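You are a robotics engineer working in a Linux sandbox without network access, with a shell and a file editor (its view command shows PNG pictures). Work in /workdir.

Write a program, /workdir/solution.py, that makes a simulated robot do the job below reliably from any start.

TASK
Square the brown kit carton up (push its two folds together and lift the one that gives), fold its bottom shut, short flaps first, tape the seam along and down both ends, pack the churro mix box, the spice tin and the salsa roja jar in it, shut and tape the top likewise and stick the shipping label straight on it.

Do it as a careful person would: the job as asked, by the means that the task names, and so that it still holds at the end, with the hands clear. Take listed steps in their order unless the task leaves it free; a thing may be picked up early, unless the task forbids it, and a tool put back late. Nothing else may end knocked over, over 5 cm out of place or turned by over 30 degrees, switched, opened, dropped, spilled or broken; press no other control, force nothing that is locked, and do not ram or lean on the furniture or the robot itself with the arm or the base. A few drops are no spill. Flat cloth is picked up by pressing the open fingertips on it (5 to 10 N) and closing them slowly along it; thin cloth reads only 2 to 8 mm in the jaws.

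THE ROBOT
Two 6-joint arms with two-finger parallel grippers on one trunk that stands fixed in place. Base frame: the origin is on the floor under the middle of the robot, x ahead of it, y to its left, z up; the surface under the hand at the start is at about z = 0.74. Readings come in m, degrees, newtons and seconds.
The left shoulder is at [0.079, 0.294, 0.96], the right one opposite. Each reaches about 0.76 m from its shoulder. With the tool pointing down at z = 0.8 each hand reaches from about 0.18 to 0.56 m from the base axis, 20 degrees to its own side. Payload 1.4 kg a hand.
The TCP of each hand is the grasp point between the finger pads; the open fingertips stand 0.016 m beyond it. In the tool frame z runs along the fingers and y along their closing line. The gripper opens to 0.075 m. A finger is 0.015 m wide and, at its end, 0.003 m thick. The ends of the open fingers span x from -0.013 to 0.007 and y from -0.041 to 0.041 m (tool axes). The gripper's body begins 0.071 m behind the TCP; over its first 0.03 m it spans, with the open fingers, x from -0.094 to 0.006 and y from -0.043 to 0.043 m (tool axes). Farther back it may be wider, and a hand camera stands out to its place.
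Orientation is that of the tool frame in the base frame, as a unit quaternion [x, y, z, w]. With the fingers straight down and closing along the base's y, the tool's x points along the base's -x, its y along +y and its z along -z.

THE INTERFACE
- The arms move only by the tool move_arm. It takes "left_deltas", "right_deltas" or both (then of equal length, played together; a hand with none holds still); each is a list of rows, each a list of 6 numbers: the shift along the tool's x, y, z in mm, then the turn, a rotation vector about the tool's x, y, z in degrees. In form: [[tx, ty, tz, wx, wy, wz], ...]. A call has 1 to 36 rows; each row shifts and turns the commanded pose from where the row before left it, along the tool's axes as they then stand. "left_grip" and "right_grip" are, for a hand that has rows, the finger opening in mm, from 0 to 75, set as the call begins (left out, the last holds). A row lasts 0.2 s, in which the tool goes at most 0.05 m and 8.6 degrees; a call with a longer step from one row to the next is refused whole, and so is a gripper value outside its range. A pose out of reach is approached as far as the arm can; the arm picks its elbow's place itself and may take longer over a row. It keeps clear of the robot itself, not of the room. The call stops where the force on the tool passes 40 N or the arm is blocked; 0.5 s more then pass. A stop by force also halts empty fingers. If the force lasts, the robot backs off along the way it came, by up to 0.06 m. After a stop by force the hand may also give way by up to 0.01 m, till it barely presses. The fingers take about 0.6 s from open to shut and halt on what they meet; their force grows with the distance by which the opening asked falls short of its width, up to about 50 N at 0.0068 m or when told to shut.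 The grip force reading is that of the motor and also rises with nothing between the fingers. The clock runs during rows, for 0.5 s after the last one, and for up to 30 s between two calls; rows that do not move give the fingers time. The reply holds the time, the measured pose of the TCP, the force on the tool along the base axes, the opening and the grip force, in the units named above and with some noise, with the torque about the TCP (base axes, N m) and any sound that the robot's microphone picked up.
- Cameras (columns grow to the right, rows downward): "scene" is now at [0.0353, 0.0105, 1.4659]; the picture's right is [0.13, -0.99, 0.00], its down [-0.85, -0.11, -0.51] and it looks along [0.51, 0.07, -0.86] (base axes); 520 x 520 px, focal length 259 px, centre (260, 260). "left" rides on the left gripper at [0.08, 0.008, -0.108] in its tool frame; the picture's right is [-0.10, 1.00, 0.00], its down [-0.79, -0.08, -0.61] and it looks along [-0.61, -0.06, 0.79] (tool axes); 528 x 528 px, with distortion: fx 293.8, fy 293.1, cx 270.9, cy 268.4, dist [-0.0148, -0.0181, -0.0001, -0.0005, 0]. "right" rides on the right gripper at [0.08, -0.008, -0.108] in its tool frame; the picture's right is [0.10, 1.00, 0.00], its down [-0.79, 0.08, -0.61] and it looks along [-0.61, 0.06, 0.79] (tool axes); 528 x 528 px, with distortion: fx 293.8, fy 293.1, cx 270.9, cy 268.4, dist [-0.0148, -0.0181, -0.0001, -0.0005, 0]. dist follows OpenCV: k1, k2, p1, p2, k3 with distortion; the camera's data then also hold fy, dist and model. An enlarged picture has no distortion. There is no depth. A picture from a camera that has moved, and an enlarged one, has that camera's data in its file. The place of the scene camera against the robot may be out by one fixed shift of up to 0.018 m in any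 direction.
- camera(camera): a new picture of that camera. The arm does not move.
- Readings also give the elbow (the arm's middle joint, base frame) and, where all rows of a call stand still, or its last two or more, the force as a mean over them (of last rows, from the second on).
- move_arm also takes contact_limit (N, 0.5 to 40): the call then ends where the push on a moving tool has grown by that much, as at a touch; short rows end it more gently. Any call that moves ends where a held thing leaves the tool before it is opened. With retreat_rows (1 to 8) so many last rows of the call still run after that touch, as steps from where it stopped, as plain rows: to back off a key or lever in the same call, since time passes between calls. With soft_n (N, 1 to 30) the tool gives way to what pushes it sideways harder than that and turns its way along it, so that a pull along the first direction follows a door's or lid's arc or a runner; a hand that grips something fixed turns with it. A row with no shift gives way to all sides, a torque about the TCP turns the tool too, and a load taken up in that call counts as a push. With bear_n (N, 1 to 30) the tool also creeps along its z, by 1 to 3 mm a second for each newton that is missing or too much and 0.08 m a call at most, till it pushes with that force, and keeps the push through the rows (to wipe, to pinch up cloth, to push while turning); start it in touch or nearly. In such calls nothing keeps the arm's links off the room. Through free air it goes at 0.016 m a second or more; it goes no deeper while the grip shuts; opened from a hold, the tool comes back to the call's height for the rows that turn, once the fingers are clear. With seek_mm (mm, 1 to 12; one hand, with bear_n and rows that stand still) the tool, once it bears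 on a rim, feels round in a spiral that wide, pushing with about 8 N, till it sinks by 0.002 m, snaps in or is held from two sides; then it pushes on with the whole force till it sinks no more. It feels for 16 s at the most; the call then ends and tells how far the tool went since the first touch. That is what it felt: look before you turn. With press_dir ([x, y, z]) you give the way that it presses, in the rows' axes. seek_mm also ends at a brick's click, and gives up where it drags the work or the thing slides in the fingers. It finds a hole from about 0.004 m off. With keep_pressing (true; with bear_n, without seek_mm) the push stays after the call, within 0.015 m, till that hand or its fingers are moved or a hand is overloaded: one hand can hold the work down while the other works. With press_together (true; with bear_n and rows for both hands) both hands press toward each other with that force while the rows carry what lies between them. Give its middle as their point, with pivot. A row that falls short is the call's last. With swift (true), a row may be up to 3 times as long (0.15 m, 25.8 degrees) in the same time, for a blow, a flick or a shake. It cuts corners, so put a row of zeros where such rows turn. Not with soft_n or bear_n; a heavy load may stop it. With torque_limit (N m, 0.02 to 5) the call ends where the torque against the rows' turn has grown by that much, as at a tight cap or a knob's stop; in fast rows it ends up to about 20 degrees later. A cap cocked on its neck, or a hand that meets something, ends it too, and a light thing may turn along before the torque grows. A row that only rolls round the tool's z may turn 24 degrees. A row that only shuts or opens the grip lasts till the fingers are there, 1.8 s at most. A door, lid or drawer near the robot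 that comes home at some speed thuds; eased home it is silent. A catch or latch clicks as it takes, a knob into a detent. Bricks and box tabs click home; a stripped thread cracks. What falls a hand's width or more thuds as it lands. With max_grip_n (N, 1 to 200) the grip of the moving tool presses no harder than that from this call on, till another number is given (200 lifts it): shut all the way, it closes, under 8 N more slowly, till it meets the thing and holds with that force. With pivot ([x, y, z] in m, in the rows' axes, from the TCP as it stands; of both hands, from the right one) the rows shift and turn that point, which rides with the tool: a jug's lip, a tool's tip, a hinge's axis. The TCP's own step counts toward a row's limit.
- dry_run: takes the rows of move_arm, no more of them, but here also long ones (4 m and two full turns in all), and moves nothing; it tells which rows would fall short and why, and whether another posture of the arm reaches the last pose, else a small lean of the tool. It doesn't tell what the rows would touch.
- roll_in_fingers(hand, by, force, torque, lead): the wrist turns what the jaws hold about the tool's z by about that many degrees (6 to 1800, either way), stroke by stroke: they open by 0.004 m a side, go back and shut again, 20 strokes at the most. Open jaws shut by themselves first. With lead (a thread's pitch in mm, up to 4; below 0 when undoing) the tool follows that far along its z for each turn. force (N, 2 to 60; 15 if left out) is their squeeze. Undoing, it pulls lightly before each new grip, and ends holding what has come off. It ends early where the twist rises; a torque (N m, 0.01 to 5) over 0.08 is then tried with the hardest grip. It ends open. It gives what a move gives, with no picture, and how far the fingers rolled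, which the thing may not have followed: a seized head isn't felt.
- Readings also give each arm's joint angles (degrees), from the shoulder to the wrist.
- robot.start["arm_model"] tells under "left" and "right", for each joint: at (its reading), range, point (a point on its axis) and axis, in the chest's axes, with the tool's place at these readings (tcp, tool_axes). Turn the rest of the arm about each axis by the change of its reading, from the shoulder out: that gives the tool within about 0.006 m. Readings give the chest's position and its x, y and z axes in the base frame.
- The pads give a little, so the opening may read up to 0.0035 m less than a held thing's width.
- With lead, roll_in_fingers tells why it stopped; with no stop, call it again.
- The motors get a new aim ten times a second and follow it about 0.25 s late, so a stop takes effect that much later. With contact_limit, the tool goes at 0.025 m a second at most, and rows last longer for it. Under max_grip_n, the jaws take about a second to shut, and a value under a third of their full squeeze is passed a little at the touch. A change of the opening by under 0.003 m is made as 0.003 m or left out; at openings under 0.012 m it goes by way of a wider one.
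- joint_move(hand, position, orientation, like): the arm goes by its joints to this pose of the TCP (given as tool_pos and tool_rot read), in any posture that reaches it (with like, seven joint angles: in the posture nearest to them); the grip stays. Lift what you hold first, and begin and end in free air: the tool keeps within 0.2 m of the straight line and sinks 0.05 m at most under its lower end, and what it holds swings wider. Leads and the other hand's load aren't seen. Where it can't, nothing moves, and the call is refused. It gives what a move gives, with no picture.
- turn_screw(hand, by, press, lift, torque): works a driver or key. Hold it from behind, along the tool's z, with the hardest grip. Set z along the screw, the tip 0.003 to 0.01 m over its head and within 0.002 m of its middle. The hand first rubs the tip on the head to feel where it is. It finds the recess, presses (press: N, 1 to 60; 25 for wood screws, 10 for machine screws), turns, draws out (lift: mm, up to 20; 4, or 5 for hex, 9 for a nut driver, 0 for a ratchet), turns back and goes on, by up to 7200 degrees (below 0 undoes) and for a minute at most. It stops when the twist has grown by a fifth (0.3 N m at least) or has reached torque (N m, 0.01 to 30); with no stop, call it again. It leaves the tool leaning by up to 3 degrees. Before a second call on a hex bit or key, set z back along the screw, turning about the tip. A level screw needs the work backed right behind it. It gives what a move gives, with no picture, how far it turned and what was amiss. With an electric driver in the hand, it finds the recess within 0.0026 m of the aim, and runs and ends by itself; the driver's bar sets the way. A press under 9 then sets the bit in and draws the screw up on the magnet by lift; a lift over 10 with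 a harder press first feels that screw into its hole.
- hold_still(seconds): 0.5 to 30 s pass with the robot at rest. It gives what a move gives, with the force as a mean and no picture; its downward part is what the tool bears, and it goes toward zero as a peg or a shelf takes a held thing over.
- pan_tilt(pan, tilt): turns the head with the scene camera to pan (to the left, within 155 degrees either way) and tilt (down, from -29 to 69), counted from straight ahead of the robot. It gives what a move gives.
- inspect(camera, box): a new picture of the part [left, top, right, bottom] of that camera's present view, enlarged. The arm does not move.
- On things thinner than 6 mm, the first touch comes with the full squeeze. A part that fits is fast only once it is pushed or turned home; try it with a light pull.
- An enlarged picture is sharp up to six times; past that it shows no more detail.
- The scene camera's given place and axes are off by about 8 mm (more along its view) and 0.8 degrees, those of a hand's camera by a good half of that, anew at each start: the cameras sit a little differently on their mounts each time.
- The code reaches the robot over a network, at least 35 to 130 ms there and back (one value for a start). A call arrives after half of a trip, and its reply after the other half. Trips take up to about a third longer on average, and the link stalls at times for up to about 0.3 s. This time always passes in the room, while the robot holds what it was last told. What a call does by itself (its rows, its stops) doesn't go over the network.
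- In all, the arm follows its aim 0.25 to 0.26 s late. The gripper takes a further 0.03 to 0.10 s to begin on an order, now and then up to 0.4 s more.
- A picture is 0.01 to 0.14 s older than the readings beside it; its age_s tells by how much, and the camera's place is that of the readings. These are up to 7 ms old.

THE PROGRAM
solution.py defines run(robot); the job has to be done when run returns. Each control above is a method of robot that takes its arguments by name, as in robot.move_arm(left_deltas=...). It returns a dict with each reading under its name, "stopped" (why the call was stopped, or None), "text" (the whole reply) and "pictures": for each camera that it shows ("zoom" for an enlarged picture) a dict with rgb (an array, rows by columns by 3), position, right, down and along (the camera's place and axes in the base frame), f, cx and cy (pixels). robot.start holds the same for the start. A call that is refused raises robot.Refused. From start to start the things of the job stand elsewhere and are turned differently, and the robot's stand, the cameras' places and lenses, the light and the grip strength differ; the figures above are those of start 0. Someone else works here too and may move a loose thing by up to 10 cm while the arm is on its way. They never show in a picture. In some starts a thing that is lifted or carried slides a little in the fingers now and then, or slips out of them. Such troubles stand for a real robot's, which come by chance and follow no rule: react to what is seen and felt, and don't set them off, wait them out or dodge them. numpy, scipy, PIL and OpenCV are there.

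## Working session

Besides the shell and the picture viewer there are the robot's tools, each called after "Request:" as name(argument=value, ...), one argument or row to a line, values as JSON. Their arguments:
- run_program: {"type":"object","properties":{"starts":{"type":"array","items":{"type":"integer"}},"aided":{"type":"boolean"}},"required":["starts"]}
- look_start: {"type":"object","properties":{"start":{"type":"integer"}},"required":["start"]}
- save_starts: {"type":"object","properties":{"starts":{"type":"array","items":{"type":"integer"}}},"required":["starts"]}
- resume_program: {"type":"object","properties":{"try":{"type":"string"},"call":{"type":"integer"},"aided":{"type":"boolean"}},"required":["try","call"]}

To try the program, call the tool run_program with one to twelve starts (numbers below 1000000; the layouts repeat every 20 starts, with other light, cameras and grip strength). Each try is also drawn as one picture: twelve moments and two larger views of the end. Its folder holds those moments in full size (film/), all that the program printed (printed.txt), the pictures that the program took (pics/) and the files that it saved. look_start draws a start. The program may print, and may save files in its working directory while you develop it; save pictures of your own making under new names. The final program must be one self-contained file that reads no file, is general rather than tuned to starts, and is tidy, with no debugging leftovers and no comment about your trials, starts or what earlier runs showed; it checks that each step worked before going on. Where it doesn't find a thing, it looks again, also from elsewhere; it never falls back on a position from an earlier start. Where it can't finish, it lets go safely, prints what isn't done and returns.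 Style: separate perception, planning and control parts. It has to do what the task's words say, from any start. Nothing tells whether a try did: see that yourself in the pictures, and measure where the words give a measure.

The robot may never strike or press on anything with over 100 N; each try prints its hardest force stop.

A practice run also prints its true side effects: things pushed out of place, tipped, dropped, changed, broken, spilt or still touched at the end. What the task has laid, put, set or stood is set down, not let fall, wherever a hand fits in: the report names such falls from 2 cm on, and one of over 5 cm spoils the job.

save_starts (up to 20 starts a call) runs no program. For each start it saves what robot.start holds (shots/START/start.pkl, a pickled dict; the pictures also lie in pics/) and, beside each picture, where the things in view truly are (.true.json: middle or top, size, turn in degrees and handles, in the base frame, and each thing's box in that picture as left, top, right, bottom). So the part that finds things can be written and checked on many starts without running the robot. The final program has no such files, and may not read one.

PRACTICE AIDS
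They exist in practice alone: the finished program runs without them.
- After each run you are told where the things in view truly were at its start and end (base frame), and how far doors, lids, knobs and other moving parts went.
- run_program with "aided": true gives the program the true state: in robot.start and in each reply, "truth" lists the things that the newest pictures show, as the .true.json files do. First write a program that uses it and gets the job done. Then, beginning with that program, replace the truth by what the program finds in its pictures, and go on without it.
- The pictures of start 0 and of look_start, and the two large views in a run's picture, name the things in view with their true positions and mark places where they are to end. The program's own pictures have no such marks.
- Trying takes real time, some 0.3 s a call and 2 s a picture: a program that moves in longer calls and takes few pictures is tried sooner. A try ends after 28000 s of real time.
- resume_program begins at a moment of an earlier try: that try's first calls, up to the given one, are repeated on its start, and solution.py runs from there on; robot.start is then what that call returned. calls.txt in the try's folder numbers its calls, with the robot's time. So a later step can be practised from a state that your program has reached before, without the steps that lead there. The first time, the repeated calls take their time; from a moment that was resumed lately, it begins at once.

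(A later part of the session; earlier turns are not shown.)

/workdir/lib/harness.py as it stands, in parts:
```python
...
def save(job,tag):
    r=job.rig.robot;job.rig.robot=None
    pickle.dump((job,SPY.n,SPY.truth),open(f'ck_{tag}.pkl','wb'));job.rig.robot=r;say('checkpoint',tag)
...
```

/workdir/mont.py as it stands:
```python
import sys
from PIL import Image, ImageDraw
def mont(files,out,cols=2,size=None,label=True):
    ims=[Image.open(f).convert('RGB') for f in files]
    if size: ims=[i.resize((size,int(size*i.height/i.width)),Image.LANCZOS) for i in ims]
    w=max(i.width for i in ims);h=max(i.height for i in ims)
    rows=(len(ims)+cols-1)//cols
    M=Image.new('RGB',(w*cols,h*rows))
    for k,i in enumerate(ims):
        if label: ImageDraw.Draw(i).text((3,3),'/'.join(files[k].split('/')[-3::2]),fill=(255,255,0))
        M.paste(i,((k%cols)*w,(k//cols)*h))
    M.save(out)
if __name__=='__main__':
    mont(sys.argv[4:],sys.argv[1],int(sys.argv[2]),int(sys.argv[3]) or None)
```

```bash
cd /workdir && ./lg 031 42; ./tr 031 start42 'shut_long|fold'
```

```text
[87 150s] shifted [0.421 -0.126 -82.177] [0.427 -0.115 -88]
[87 150s] checkpoint shifted
[102 171s] checkpoint held
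[102 171s] held [89.6 92.4 90.4 94.3] [0.43 -0.118 -96]
[107 178s] take True
[108 178s] seen 0.39729729729729724 [0.423 -0.121 -95.981] [0.43 -0.118 -96]
[109 178s] gun error [-11 1 -2] [-0 0 0]
[111 185s] gun error [-8 -5 14] [-0 2 -1]
[113 186s] wall near at [146 0 -42] F [0.4 -0.8 0.7] [90 90] err [1 -2 -0] [354 -110 866] -96.0
[113 186s] checkpoint gun
[116 190s] wall 4.5 at [125 3 -38] F [-4.2 -0.5 -0] [90 90] err [-1 2 -0] [354 -110 866] -96.0
[118 190s] off at [157 -0 -39] F [-2.1 3.7 -2.9] [90 90] err [0 -1 0] [354 -110 866] -96.0
[121 194s] wall 6.5 at [123 2 -40] F [-4.7 -2.7 1.8] [90 90] err [-1 3 1] [354 -110 867] -96.0
[123 195s] off at [155 -0 -40] F [-0.3 0.7 -0.7] [90 90] err [0 -1 0] [354 -110 866] -96.0
[126 199s] wall 9 at [120 2 -36] F [-7.6 -1.4 0.5] [90 90] err [-1 3 0] [355 -108 868] -95.0
[128 200s] off at [155 -2 -42] F [-0.5 1.1 -0.7] [90 90] err [1 -1 -0] [355 -110 866] -95.0
[131 203s] up at [121 -3 -28] F [-6.8 -0.1 0.5] [90 90] err [-1 3 0] [356 -109 867] -95.0
[132 204s] up at [119 -1 -7] F [-7.7 1.5 -0.6] [90 90] err [-1 2 -0] [356 -108 868] -95.0
[134 206s] over at [95 2 30] F [0.1 -0.6 0.2] [90 90] err [-1 1 2] [356 -110 866] -95.0
[137 210s] top at [99 -2 11] F [-0.5 0.7 -7.4] [90 90] err [-3 1 2] [356 -110 866] -95.0
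[138 211s] roll 7 at [73 2 11] F [-0.6 -1.2 -6.3] [90 90] err [-3 2 2] [356 -110 866] -95.0
[139 212s] roll 7 at [43 2 11] F [-0.7 -0.9 -6.5] [90 90] err [-3 1 3] [356 -110 866] -95.0
[140 213s] roll 7 at [21 0 11] F [-1 0.3 -7.3] [90 90] err [-3 1 2] [356 -110 866] -95.0
[142 216s] left off at [21 -0 11] F [-0.9 0.4 -7.4] [90 90] err [-3 1 2] [355 -110 866] -95.0
[142 216s] look [0.337 -0.891 -0.305] 0.036043785691747175
[146 218s] alone at [21 -0 11] F [-0.9 0.4 -7.3] [90 90] err [-3 1 2] [354 -110 866] -95.0
[146 218s] checkpoint alone
[147 220s] roll 5 at [-15 2 12] F [-0.5 -1.1 -4.3] [90 90] err [-1 2 4] [353 -110 866] -95.0
[150 222s] roll 3.5 at [-39 1 12] F [-0.7 -0.8 -3.3] [90 90] err [-0 4 5] [353 -110 866] -95.0
[153 224s] roll 2 at [-70 2 12] F [-0.9 -0.8 -1.9] [90 90] err [0 3 7] [353 -110 866] -95.0
[157 227s] far at [-95 1 10] F [-1.3 -0.2 -6.8] [90 90] err [3 6 7] [353 -110 866] -95.0
[160 230s] down at [-130 1 -33] F [-0.2 -0.3 -1.3] [90 90] err [3 4 8] [353 -110 866] -95.0
[163 231s] touch at [-116 -3 -40] F [-0.3 0.1 0.3] [90 90] err [2 2 9] [350 -121 866] -95.0
[166 232s] tilt 45 at [-125 -1 -41] F [-0.3 0.2 0.1] [90 90] err [2 2 8] [350 -121 866] -95.0
[169 234s] tilt 55 at [-132 -0 -43] F [-0.2 -0.2 0.4] [90 90] err [1 2 8] [350 -121 866] -95.0
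[172 235s] tilt 65 at [-138 -1 -42] F [-0.2 0.3 -0.1] [90 90] err [1 1 8] [350 -121 866] -95.0
[175 236s] tilt 75 at [-145 -1 -42] F [-0.1 0.1 0.1] [90 90] err [1 1 7] [350 -121 866] -95.0
[178 238s] pull at [-182 1 -38] F [-0.3 -0.4 -0.7] [90 90] err [2 2 7] [350 -121 866] -95.0
[178 238s] end
88 154s body/shut_long_flaps/travel L lag[-1 -3 1] F[1 1 2] w60 R lag[-0 -3 3] F[0 7 2] w0 | [350 -118 866] -88 90 c87 [-1 92 -1 94]  
89 155s body/shut_long_flaps/stroke L lag[1 -2 0] F[3 1 2] w60 | [350 -118 866] -88 90 c87 [-1 92 -1 94]  
90 156s body/shut_long_flaps/grip L lag[1 -2 -0] F[1 2 1] w3 | [354 -118 866] -88 90 c87 [-0 92 -1 94]  
91 158s shut_long_flaps/fold/stroke R lag[4 -7 -10] F[0 12 2] w0 L lag[-2 2 -2] F[-2 -8 2] w3 | [355 -118 866] -89 89 c87 [1 92 26 94]  
92 159s shut_long_flaps/fold/stroke R lag[4 7 -3] F[1 11 4] w0 L lag[-1 -5 -3] F[-2 -5 5] w3 | [348 -118 866] -89 89 c87 [3 92 29 94]  
93 160s shut_long_flaps/fold/stroke R lag[5 13 1] F[0 8 7] w0 L lag[-1 -8 -3] F[0 -1 6] w3 | [344 -118 866] -89 90 c87 [2 92 46 94]  
94 161s shut_long_flaps/fold/stroke R lag[5 10 -4] F[-0 3 5] w0 L lag[-1 -9 -3] F[2 0 5] w3 | [344 -118 866] -89 90 c87 [2 92 86 94]  
95 162s body/shut_long_flaps/stroke L lag[0 -9 -2] F[-2 -2 0] w3 R lag[7 8 -10] F[-1 -1 8] w0 | [344 -118 866] -89 90 c87 [2 92 90 94]  
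96 163s body/shut_long_flaps/grip L lag[2 -2 -1] F[0 0 0] w60 | [344 -118 866] -89 90 c87 [1 92 90 94]  
97 166s shut_long_flaps/fold/stroke L lag[-6 -5 -10] F[2 -3 4] w61 R lag[7 7 -10] F[-2 6 10] w0 | [351 -111 866] -95 90 c88 [11 92 90 94]  
98 167s shut_long_flaps/fold/stroke L lag[-5 -16 -6] F[-2 -8 6] w61 R lag[7 8 -10] F[-1 3 9] w0 | [353 -111 866] -95 90 c88 [15 92 90 94]  
99 168s shut_long_flaps/fold/stroke L lag[-3 -11 -6] F[-1 -8 6] w60 R lag[7 8 -10] F[-1 6 11] w0 | [354 -111 866] -95 90 c88 [48 92 90 94]  
100 168s shut_long_flaps/fold/stroke L lag[-2 -10 -12] F[0 -5 6] w50 R lag[7 7 -10] F[0 4 11] w0 | [353 -110 866] -95 90 c88 [82 92 90 94]  
101 170s shut_long_flaps/fold/stroke L lag[-3 -11 -1] F[-2 -4 8] w36 R lag[7 7 -10] F[-0 1 11] w0 | [352 -110 866] -95 90 c88 [90 92 90 94]  
102 171s body/shut_long_flaps/stroke L lag[-3 -13 -4] F[0 -0 17] w36 R lag[-1 -0 -3] F[-1 4 0] w0 | [353 -110 866] -96 90 c88 [90 92 90 94]  
```

```bash
cd /workdir && ls runs/031_start42/snap* | xargs -n1 basename | tr '\n' ' '; cd runs/031_start42; python ../../mont.py /tmp/m.png 4 340 snap_113.png snap_118.png snap_123.png snap_128.png snap_134.png snap_142.png snap_146.png snap_146h.png
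```

```text
snap_109h.png snap_111.png snap_113.png snap_118.png snap_123.png snap_128.png snap_134.png snap_142.png snap_144.png snap_146h.png snap_149.png snap_150h.png snap_152.png snap_153h.png snap_156.png snap_157h.png snap_159.png snap_160h.png snap_162.png snap_163h.png snap_165.png snap_166h.png snap_168.png snap_169h.png snap_171.png snap_172h.png snap_174.png snap_175h.png snap_177.png snap_178h.png Traceback (most recent call last):
  File "/workdir/runs/031_start42/../../mont.py", line 14, in <module>
    mont(sys.argv[4:],sys.argv[1],int(sys.argv[2]),int(sys.argv[3]) or None)
    ~~~~^^^^^^^^^^^^^^^^^^^^^^^^^^^^^^^^^^^^^^^^^^^^^^^^^^^^^^^^^^^^^^^^^^^^
  File "/workdir/runs/031_start42/../../mont.py", line 4, in mont
    ims=[Image.open(f).convert('RGB') for f in files]
         ~~~~~~~~~~^^^
    fp = builtins.open(filename, "rb")
FileNotFoundError: [Errno 2] No such file or directory: 'snap_146.png'
```

View /tmp/m.png

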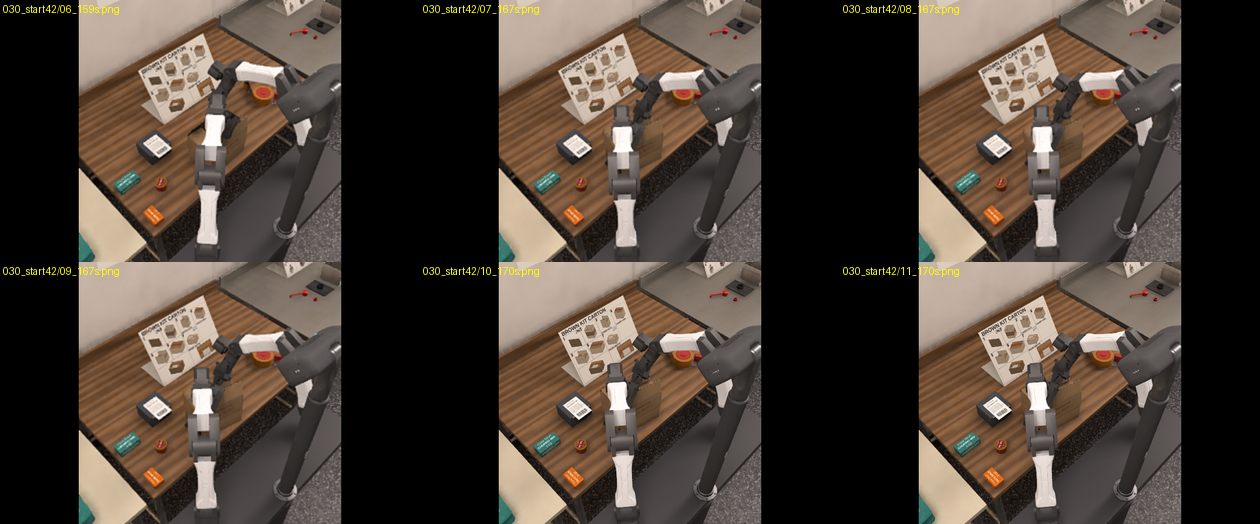

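```bash
cd /workdir/runs/031_start42; python ../../mont.py /tmp/m.png 4 340 snap_113.png snap_118.png snap_123.png snap_128.png snap_134.png snap_142.png snap_144.png snap_152.png;  python ../../mont.py /tmp/m2.png 4 340 snap_146h.png snap_153h.png snap_157h.png snap_160h.png snap_163h.png snap_169h.png snap_175h.png snap_178h.png
```

```text
(no output)
```

View /tmp/m.png

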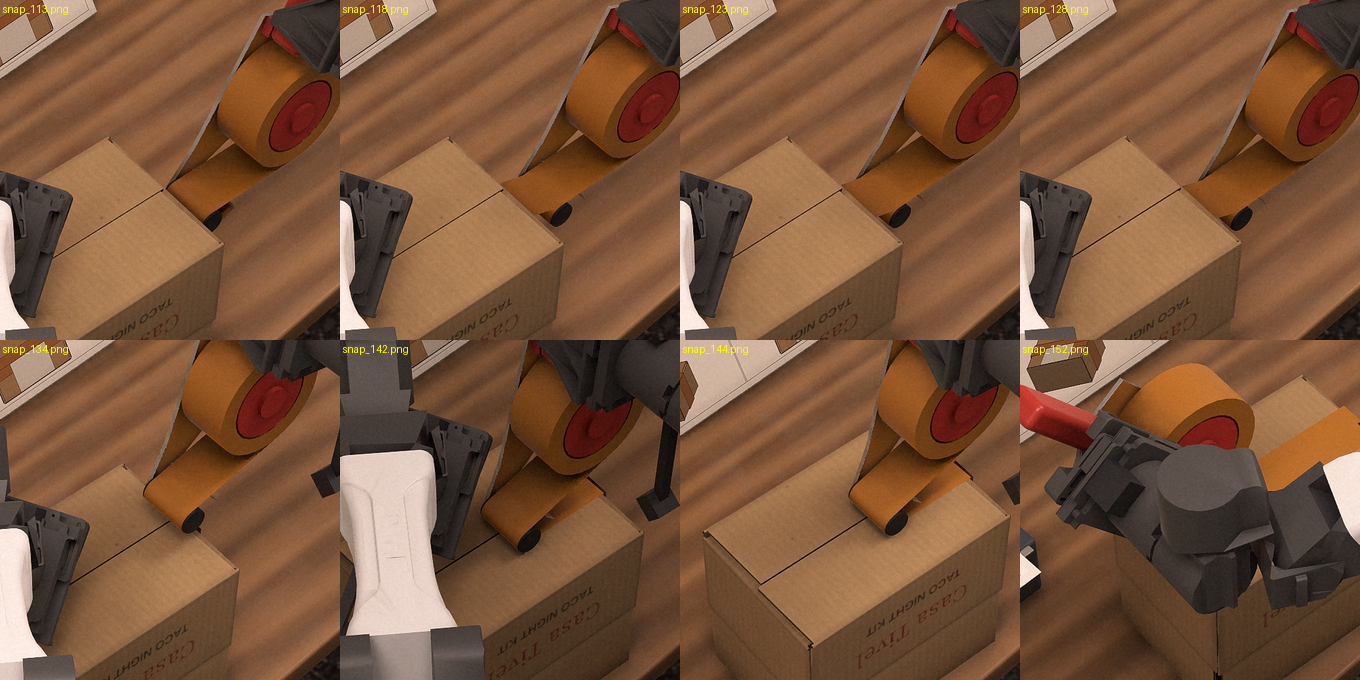

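View /tmp/m2.png

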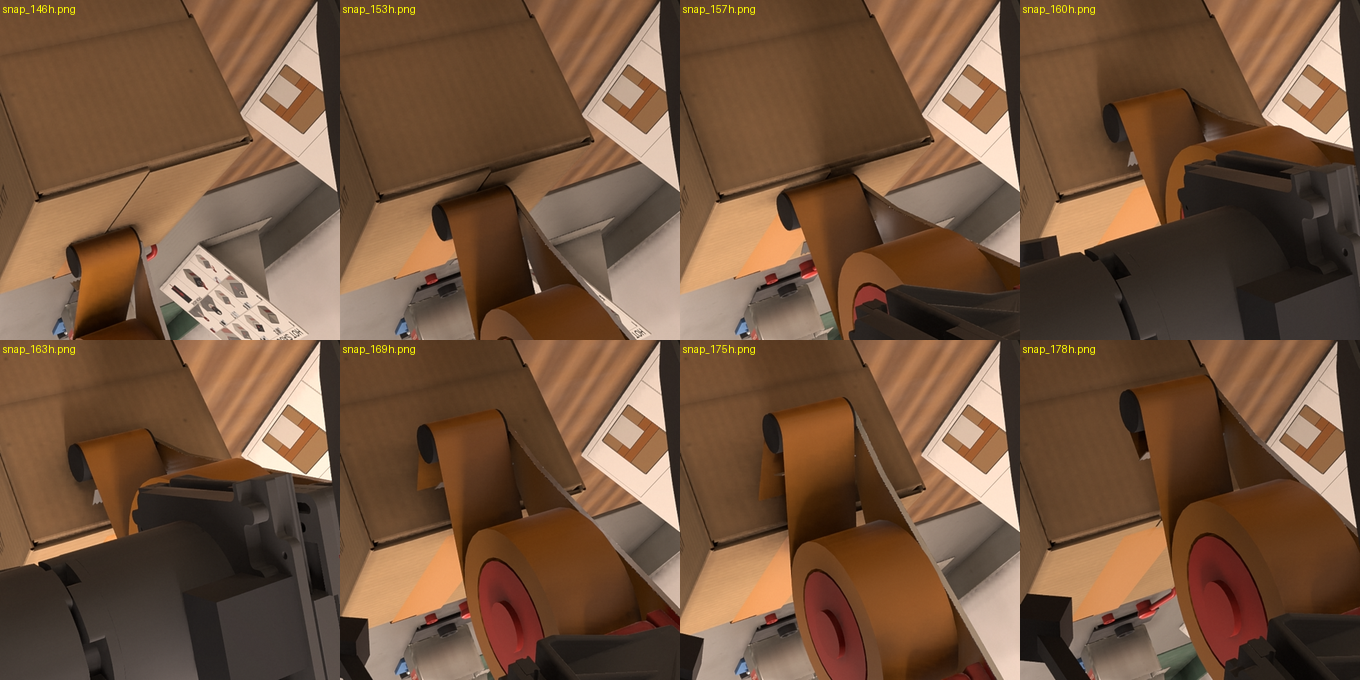

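```bash
cd /workdir/runs/031_start42; python ../../mont.py /tmp/m.png 3 480 snap_160h.png snap_166h.png snap_178h.png snap_144.png snap_168.png snap_177.png
```

```text
(no output)
```

View /tmp/m.png

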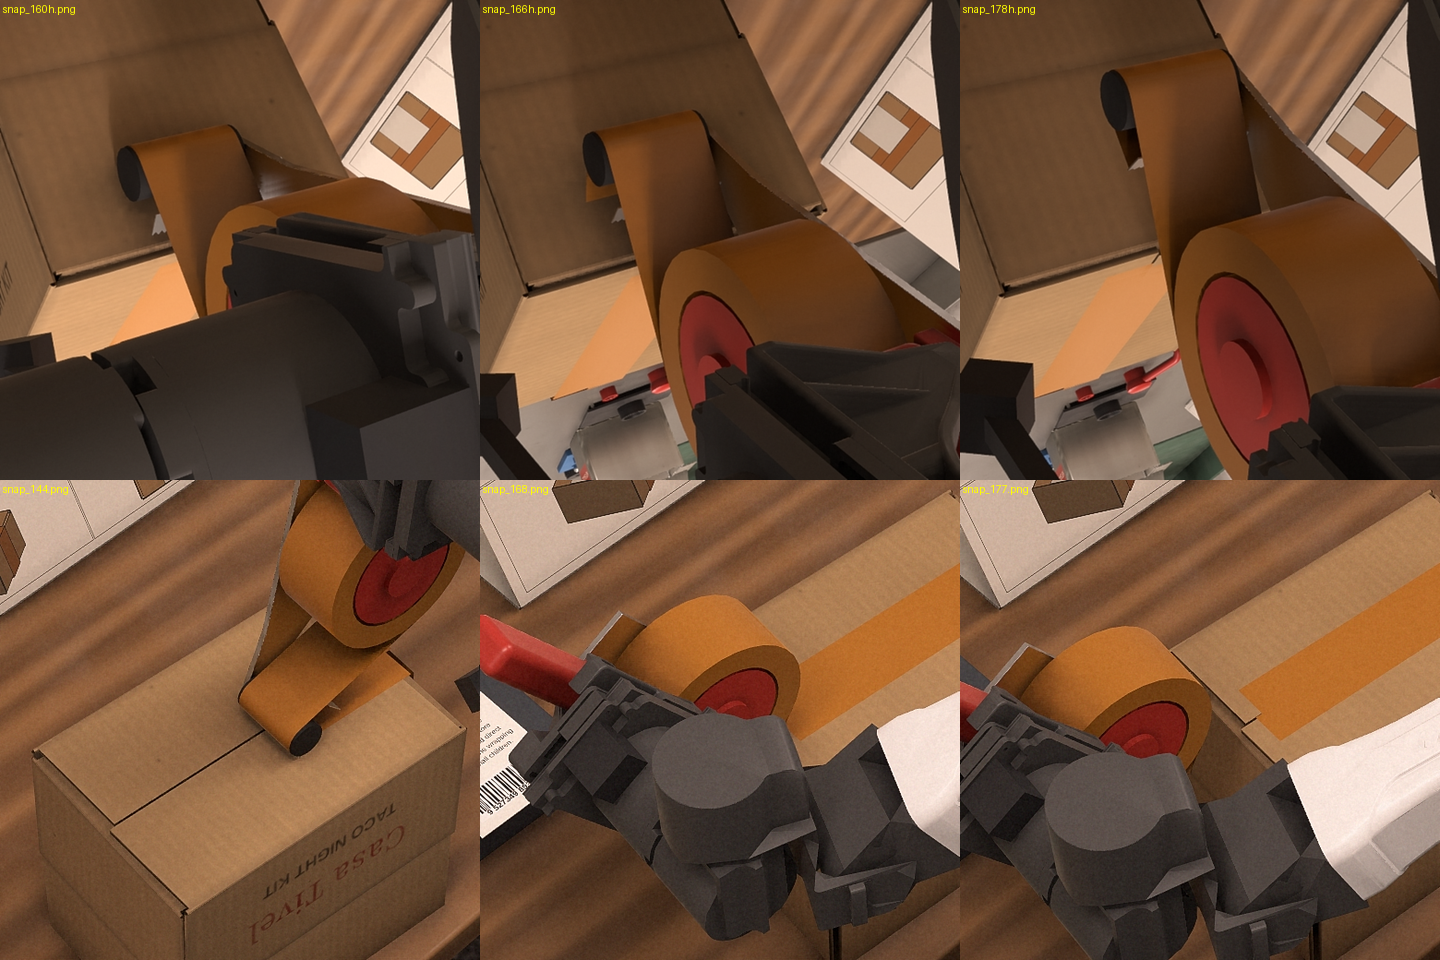

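```bash
cd /workdir; awk '$1>=112 && $1<=166' runs/031_start42/trace.txt | cut -d'|' -f1,2 | sed 's/body\///; s/stroke//' | awk '{$2="";print}' | cut -c1-150 | sed 's/| \[[^]]*\] [-0-9]* [0-9]* c[0-9]* \[[^]]*\]//' ; ls runs/031_start42 | grep -v snap
```

```text
112  go/ R lag[1 0 -1] F[-2 -1 -6] w22 
114  go/ R lag[2 4 3] F[3 3 -5] w22 
115  bear/go/ R lag[-0 3 4] F[4 1 -4] w22 
116  bear/go/ R lag[-0 3 4] F[4 1 -4] w22  heard: rip
117  go/ R lag[1 -0 2] F[-2 -2 -6] w22 
119  go/ R lag[2 2 1] F[1 -0 -5] w22 
120  bear/go/ R lag[0 1 1] F[3 1 -2] w22 
121  bear/go/ R lag[-2 2 2] F[6 -1 -3] w22 
122  go/ R lag[-1 -0 1] F[-1 -0 0] w22 
124  go/ R lag[3 3 2] F[2 -0 -0] w22 
125  bear/go/ R lag[1 3 1] F[4 2 -2] w22 
126  bear/go/ R lag[-5 2 5] F[7 -1 -3] w22 
127  go/ R lag[-1 -2 -1] F[-3 -4 -6] w22 
129  go/ R lag[5 4 1] F[2 3 -4] w22 
130  bear/go/ R lag[2 2 2] F[5 -3 -3] w22 
131  bear/go/ R lag[-0 -3 -4] F[5 -0 -6] w22  heard: rip
132  bear/go/ R lag[-2 -1 1] F[4 -3 -7] w22  heard: rip
133  go/ R lag[-0 2 2] F[0 -1 -5] w22 
135  go/ R lag[0 3 5] F[1 0 -2] w22 
136  bear/go/ R lag[2 -1 -3] F[-1 2 0] w22 
137  bear/go/ R lag[3 -2 -2] F[1 -0 4] w22  heard: rip
138  bear/go/ R lag[3 2 -0] F[3 1 1] w22  heard: rip
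139  bear/go/ R lag[3 2 -0] F[3 -1 3] w22  heard: rip
140  bear/go/ R lag[1 0 0] F[1 1 5] w22 
141  _run_code/ L lag[0 1 -6] F[-0 -1 -1] w36 
143  _run_code/travel L lag[-1 -1 -3] F[0 1 1] w75 
147  bear/go/ R lag[-5 2 1] F[4 -2 -1] w22  heard: rip
148  bear/go/ R lag[1 1 0] F[4 -2 -2] w22  heard: rip
151  bear/go/ R lag[-0 2 0] F[7 -4 -4] w22 
154  bear/go/ R lag[1 1 -2] F[3 0 2] w22  heard: rip
155  bear/go/ R lag[0 1 -1] F[3 -2 3] w22  heard: rip
158  go/ R lag[4 1 8] F[0 1 -3] w22 
161  go/ R lag[10 -3 2] F[-11 3 -5] w22 
164  go/ R lag[4 -1 0] F[-4 1 -4] w22 
calls.txt
ck_alone.pkl
ck_gun.pkl
ck_held.pkl
ck_shifted.pkl
film
film.png
log.txt
pics
printed.txt
solution.py
trace.txt
```

```bash
cd /workdir/runs/031_start42; python - <<'E'
from PIL import Image
ims=[]
for f,box in (('snap_118.png',(.35,.4,.8,.85)),('snap_134.png',(.3,.3,.75,.75)),('snap_144.png',(.55,.2,1,.65)),('snap_149.png',(.55,.2,1,.65)),('snap_152.png',(.6,0,1,.4)),('snap_156.png',(.6,0,1,.4))):
    im=Image.open(f);w,h=im.size;ims.append(im.crop((box[0]*w,box[1]*h,box[2]*w,box[3]*h)).resize((400,400),Image.LANCZOS))
o=Image.new('RGB',(1200,800))
for i,m in enumerate(ims): o.paste(m,(i%3*400,i//3*400))
o.save('/tmp/m.png');print(im.size)
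E
```

```text
(520, 520)
```

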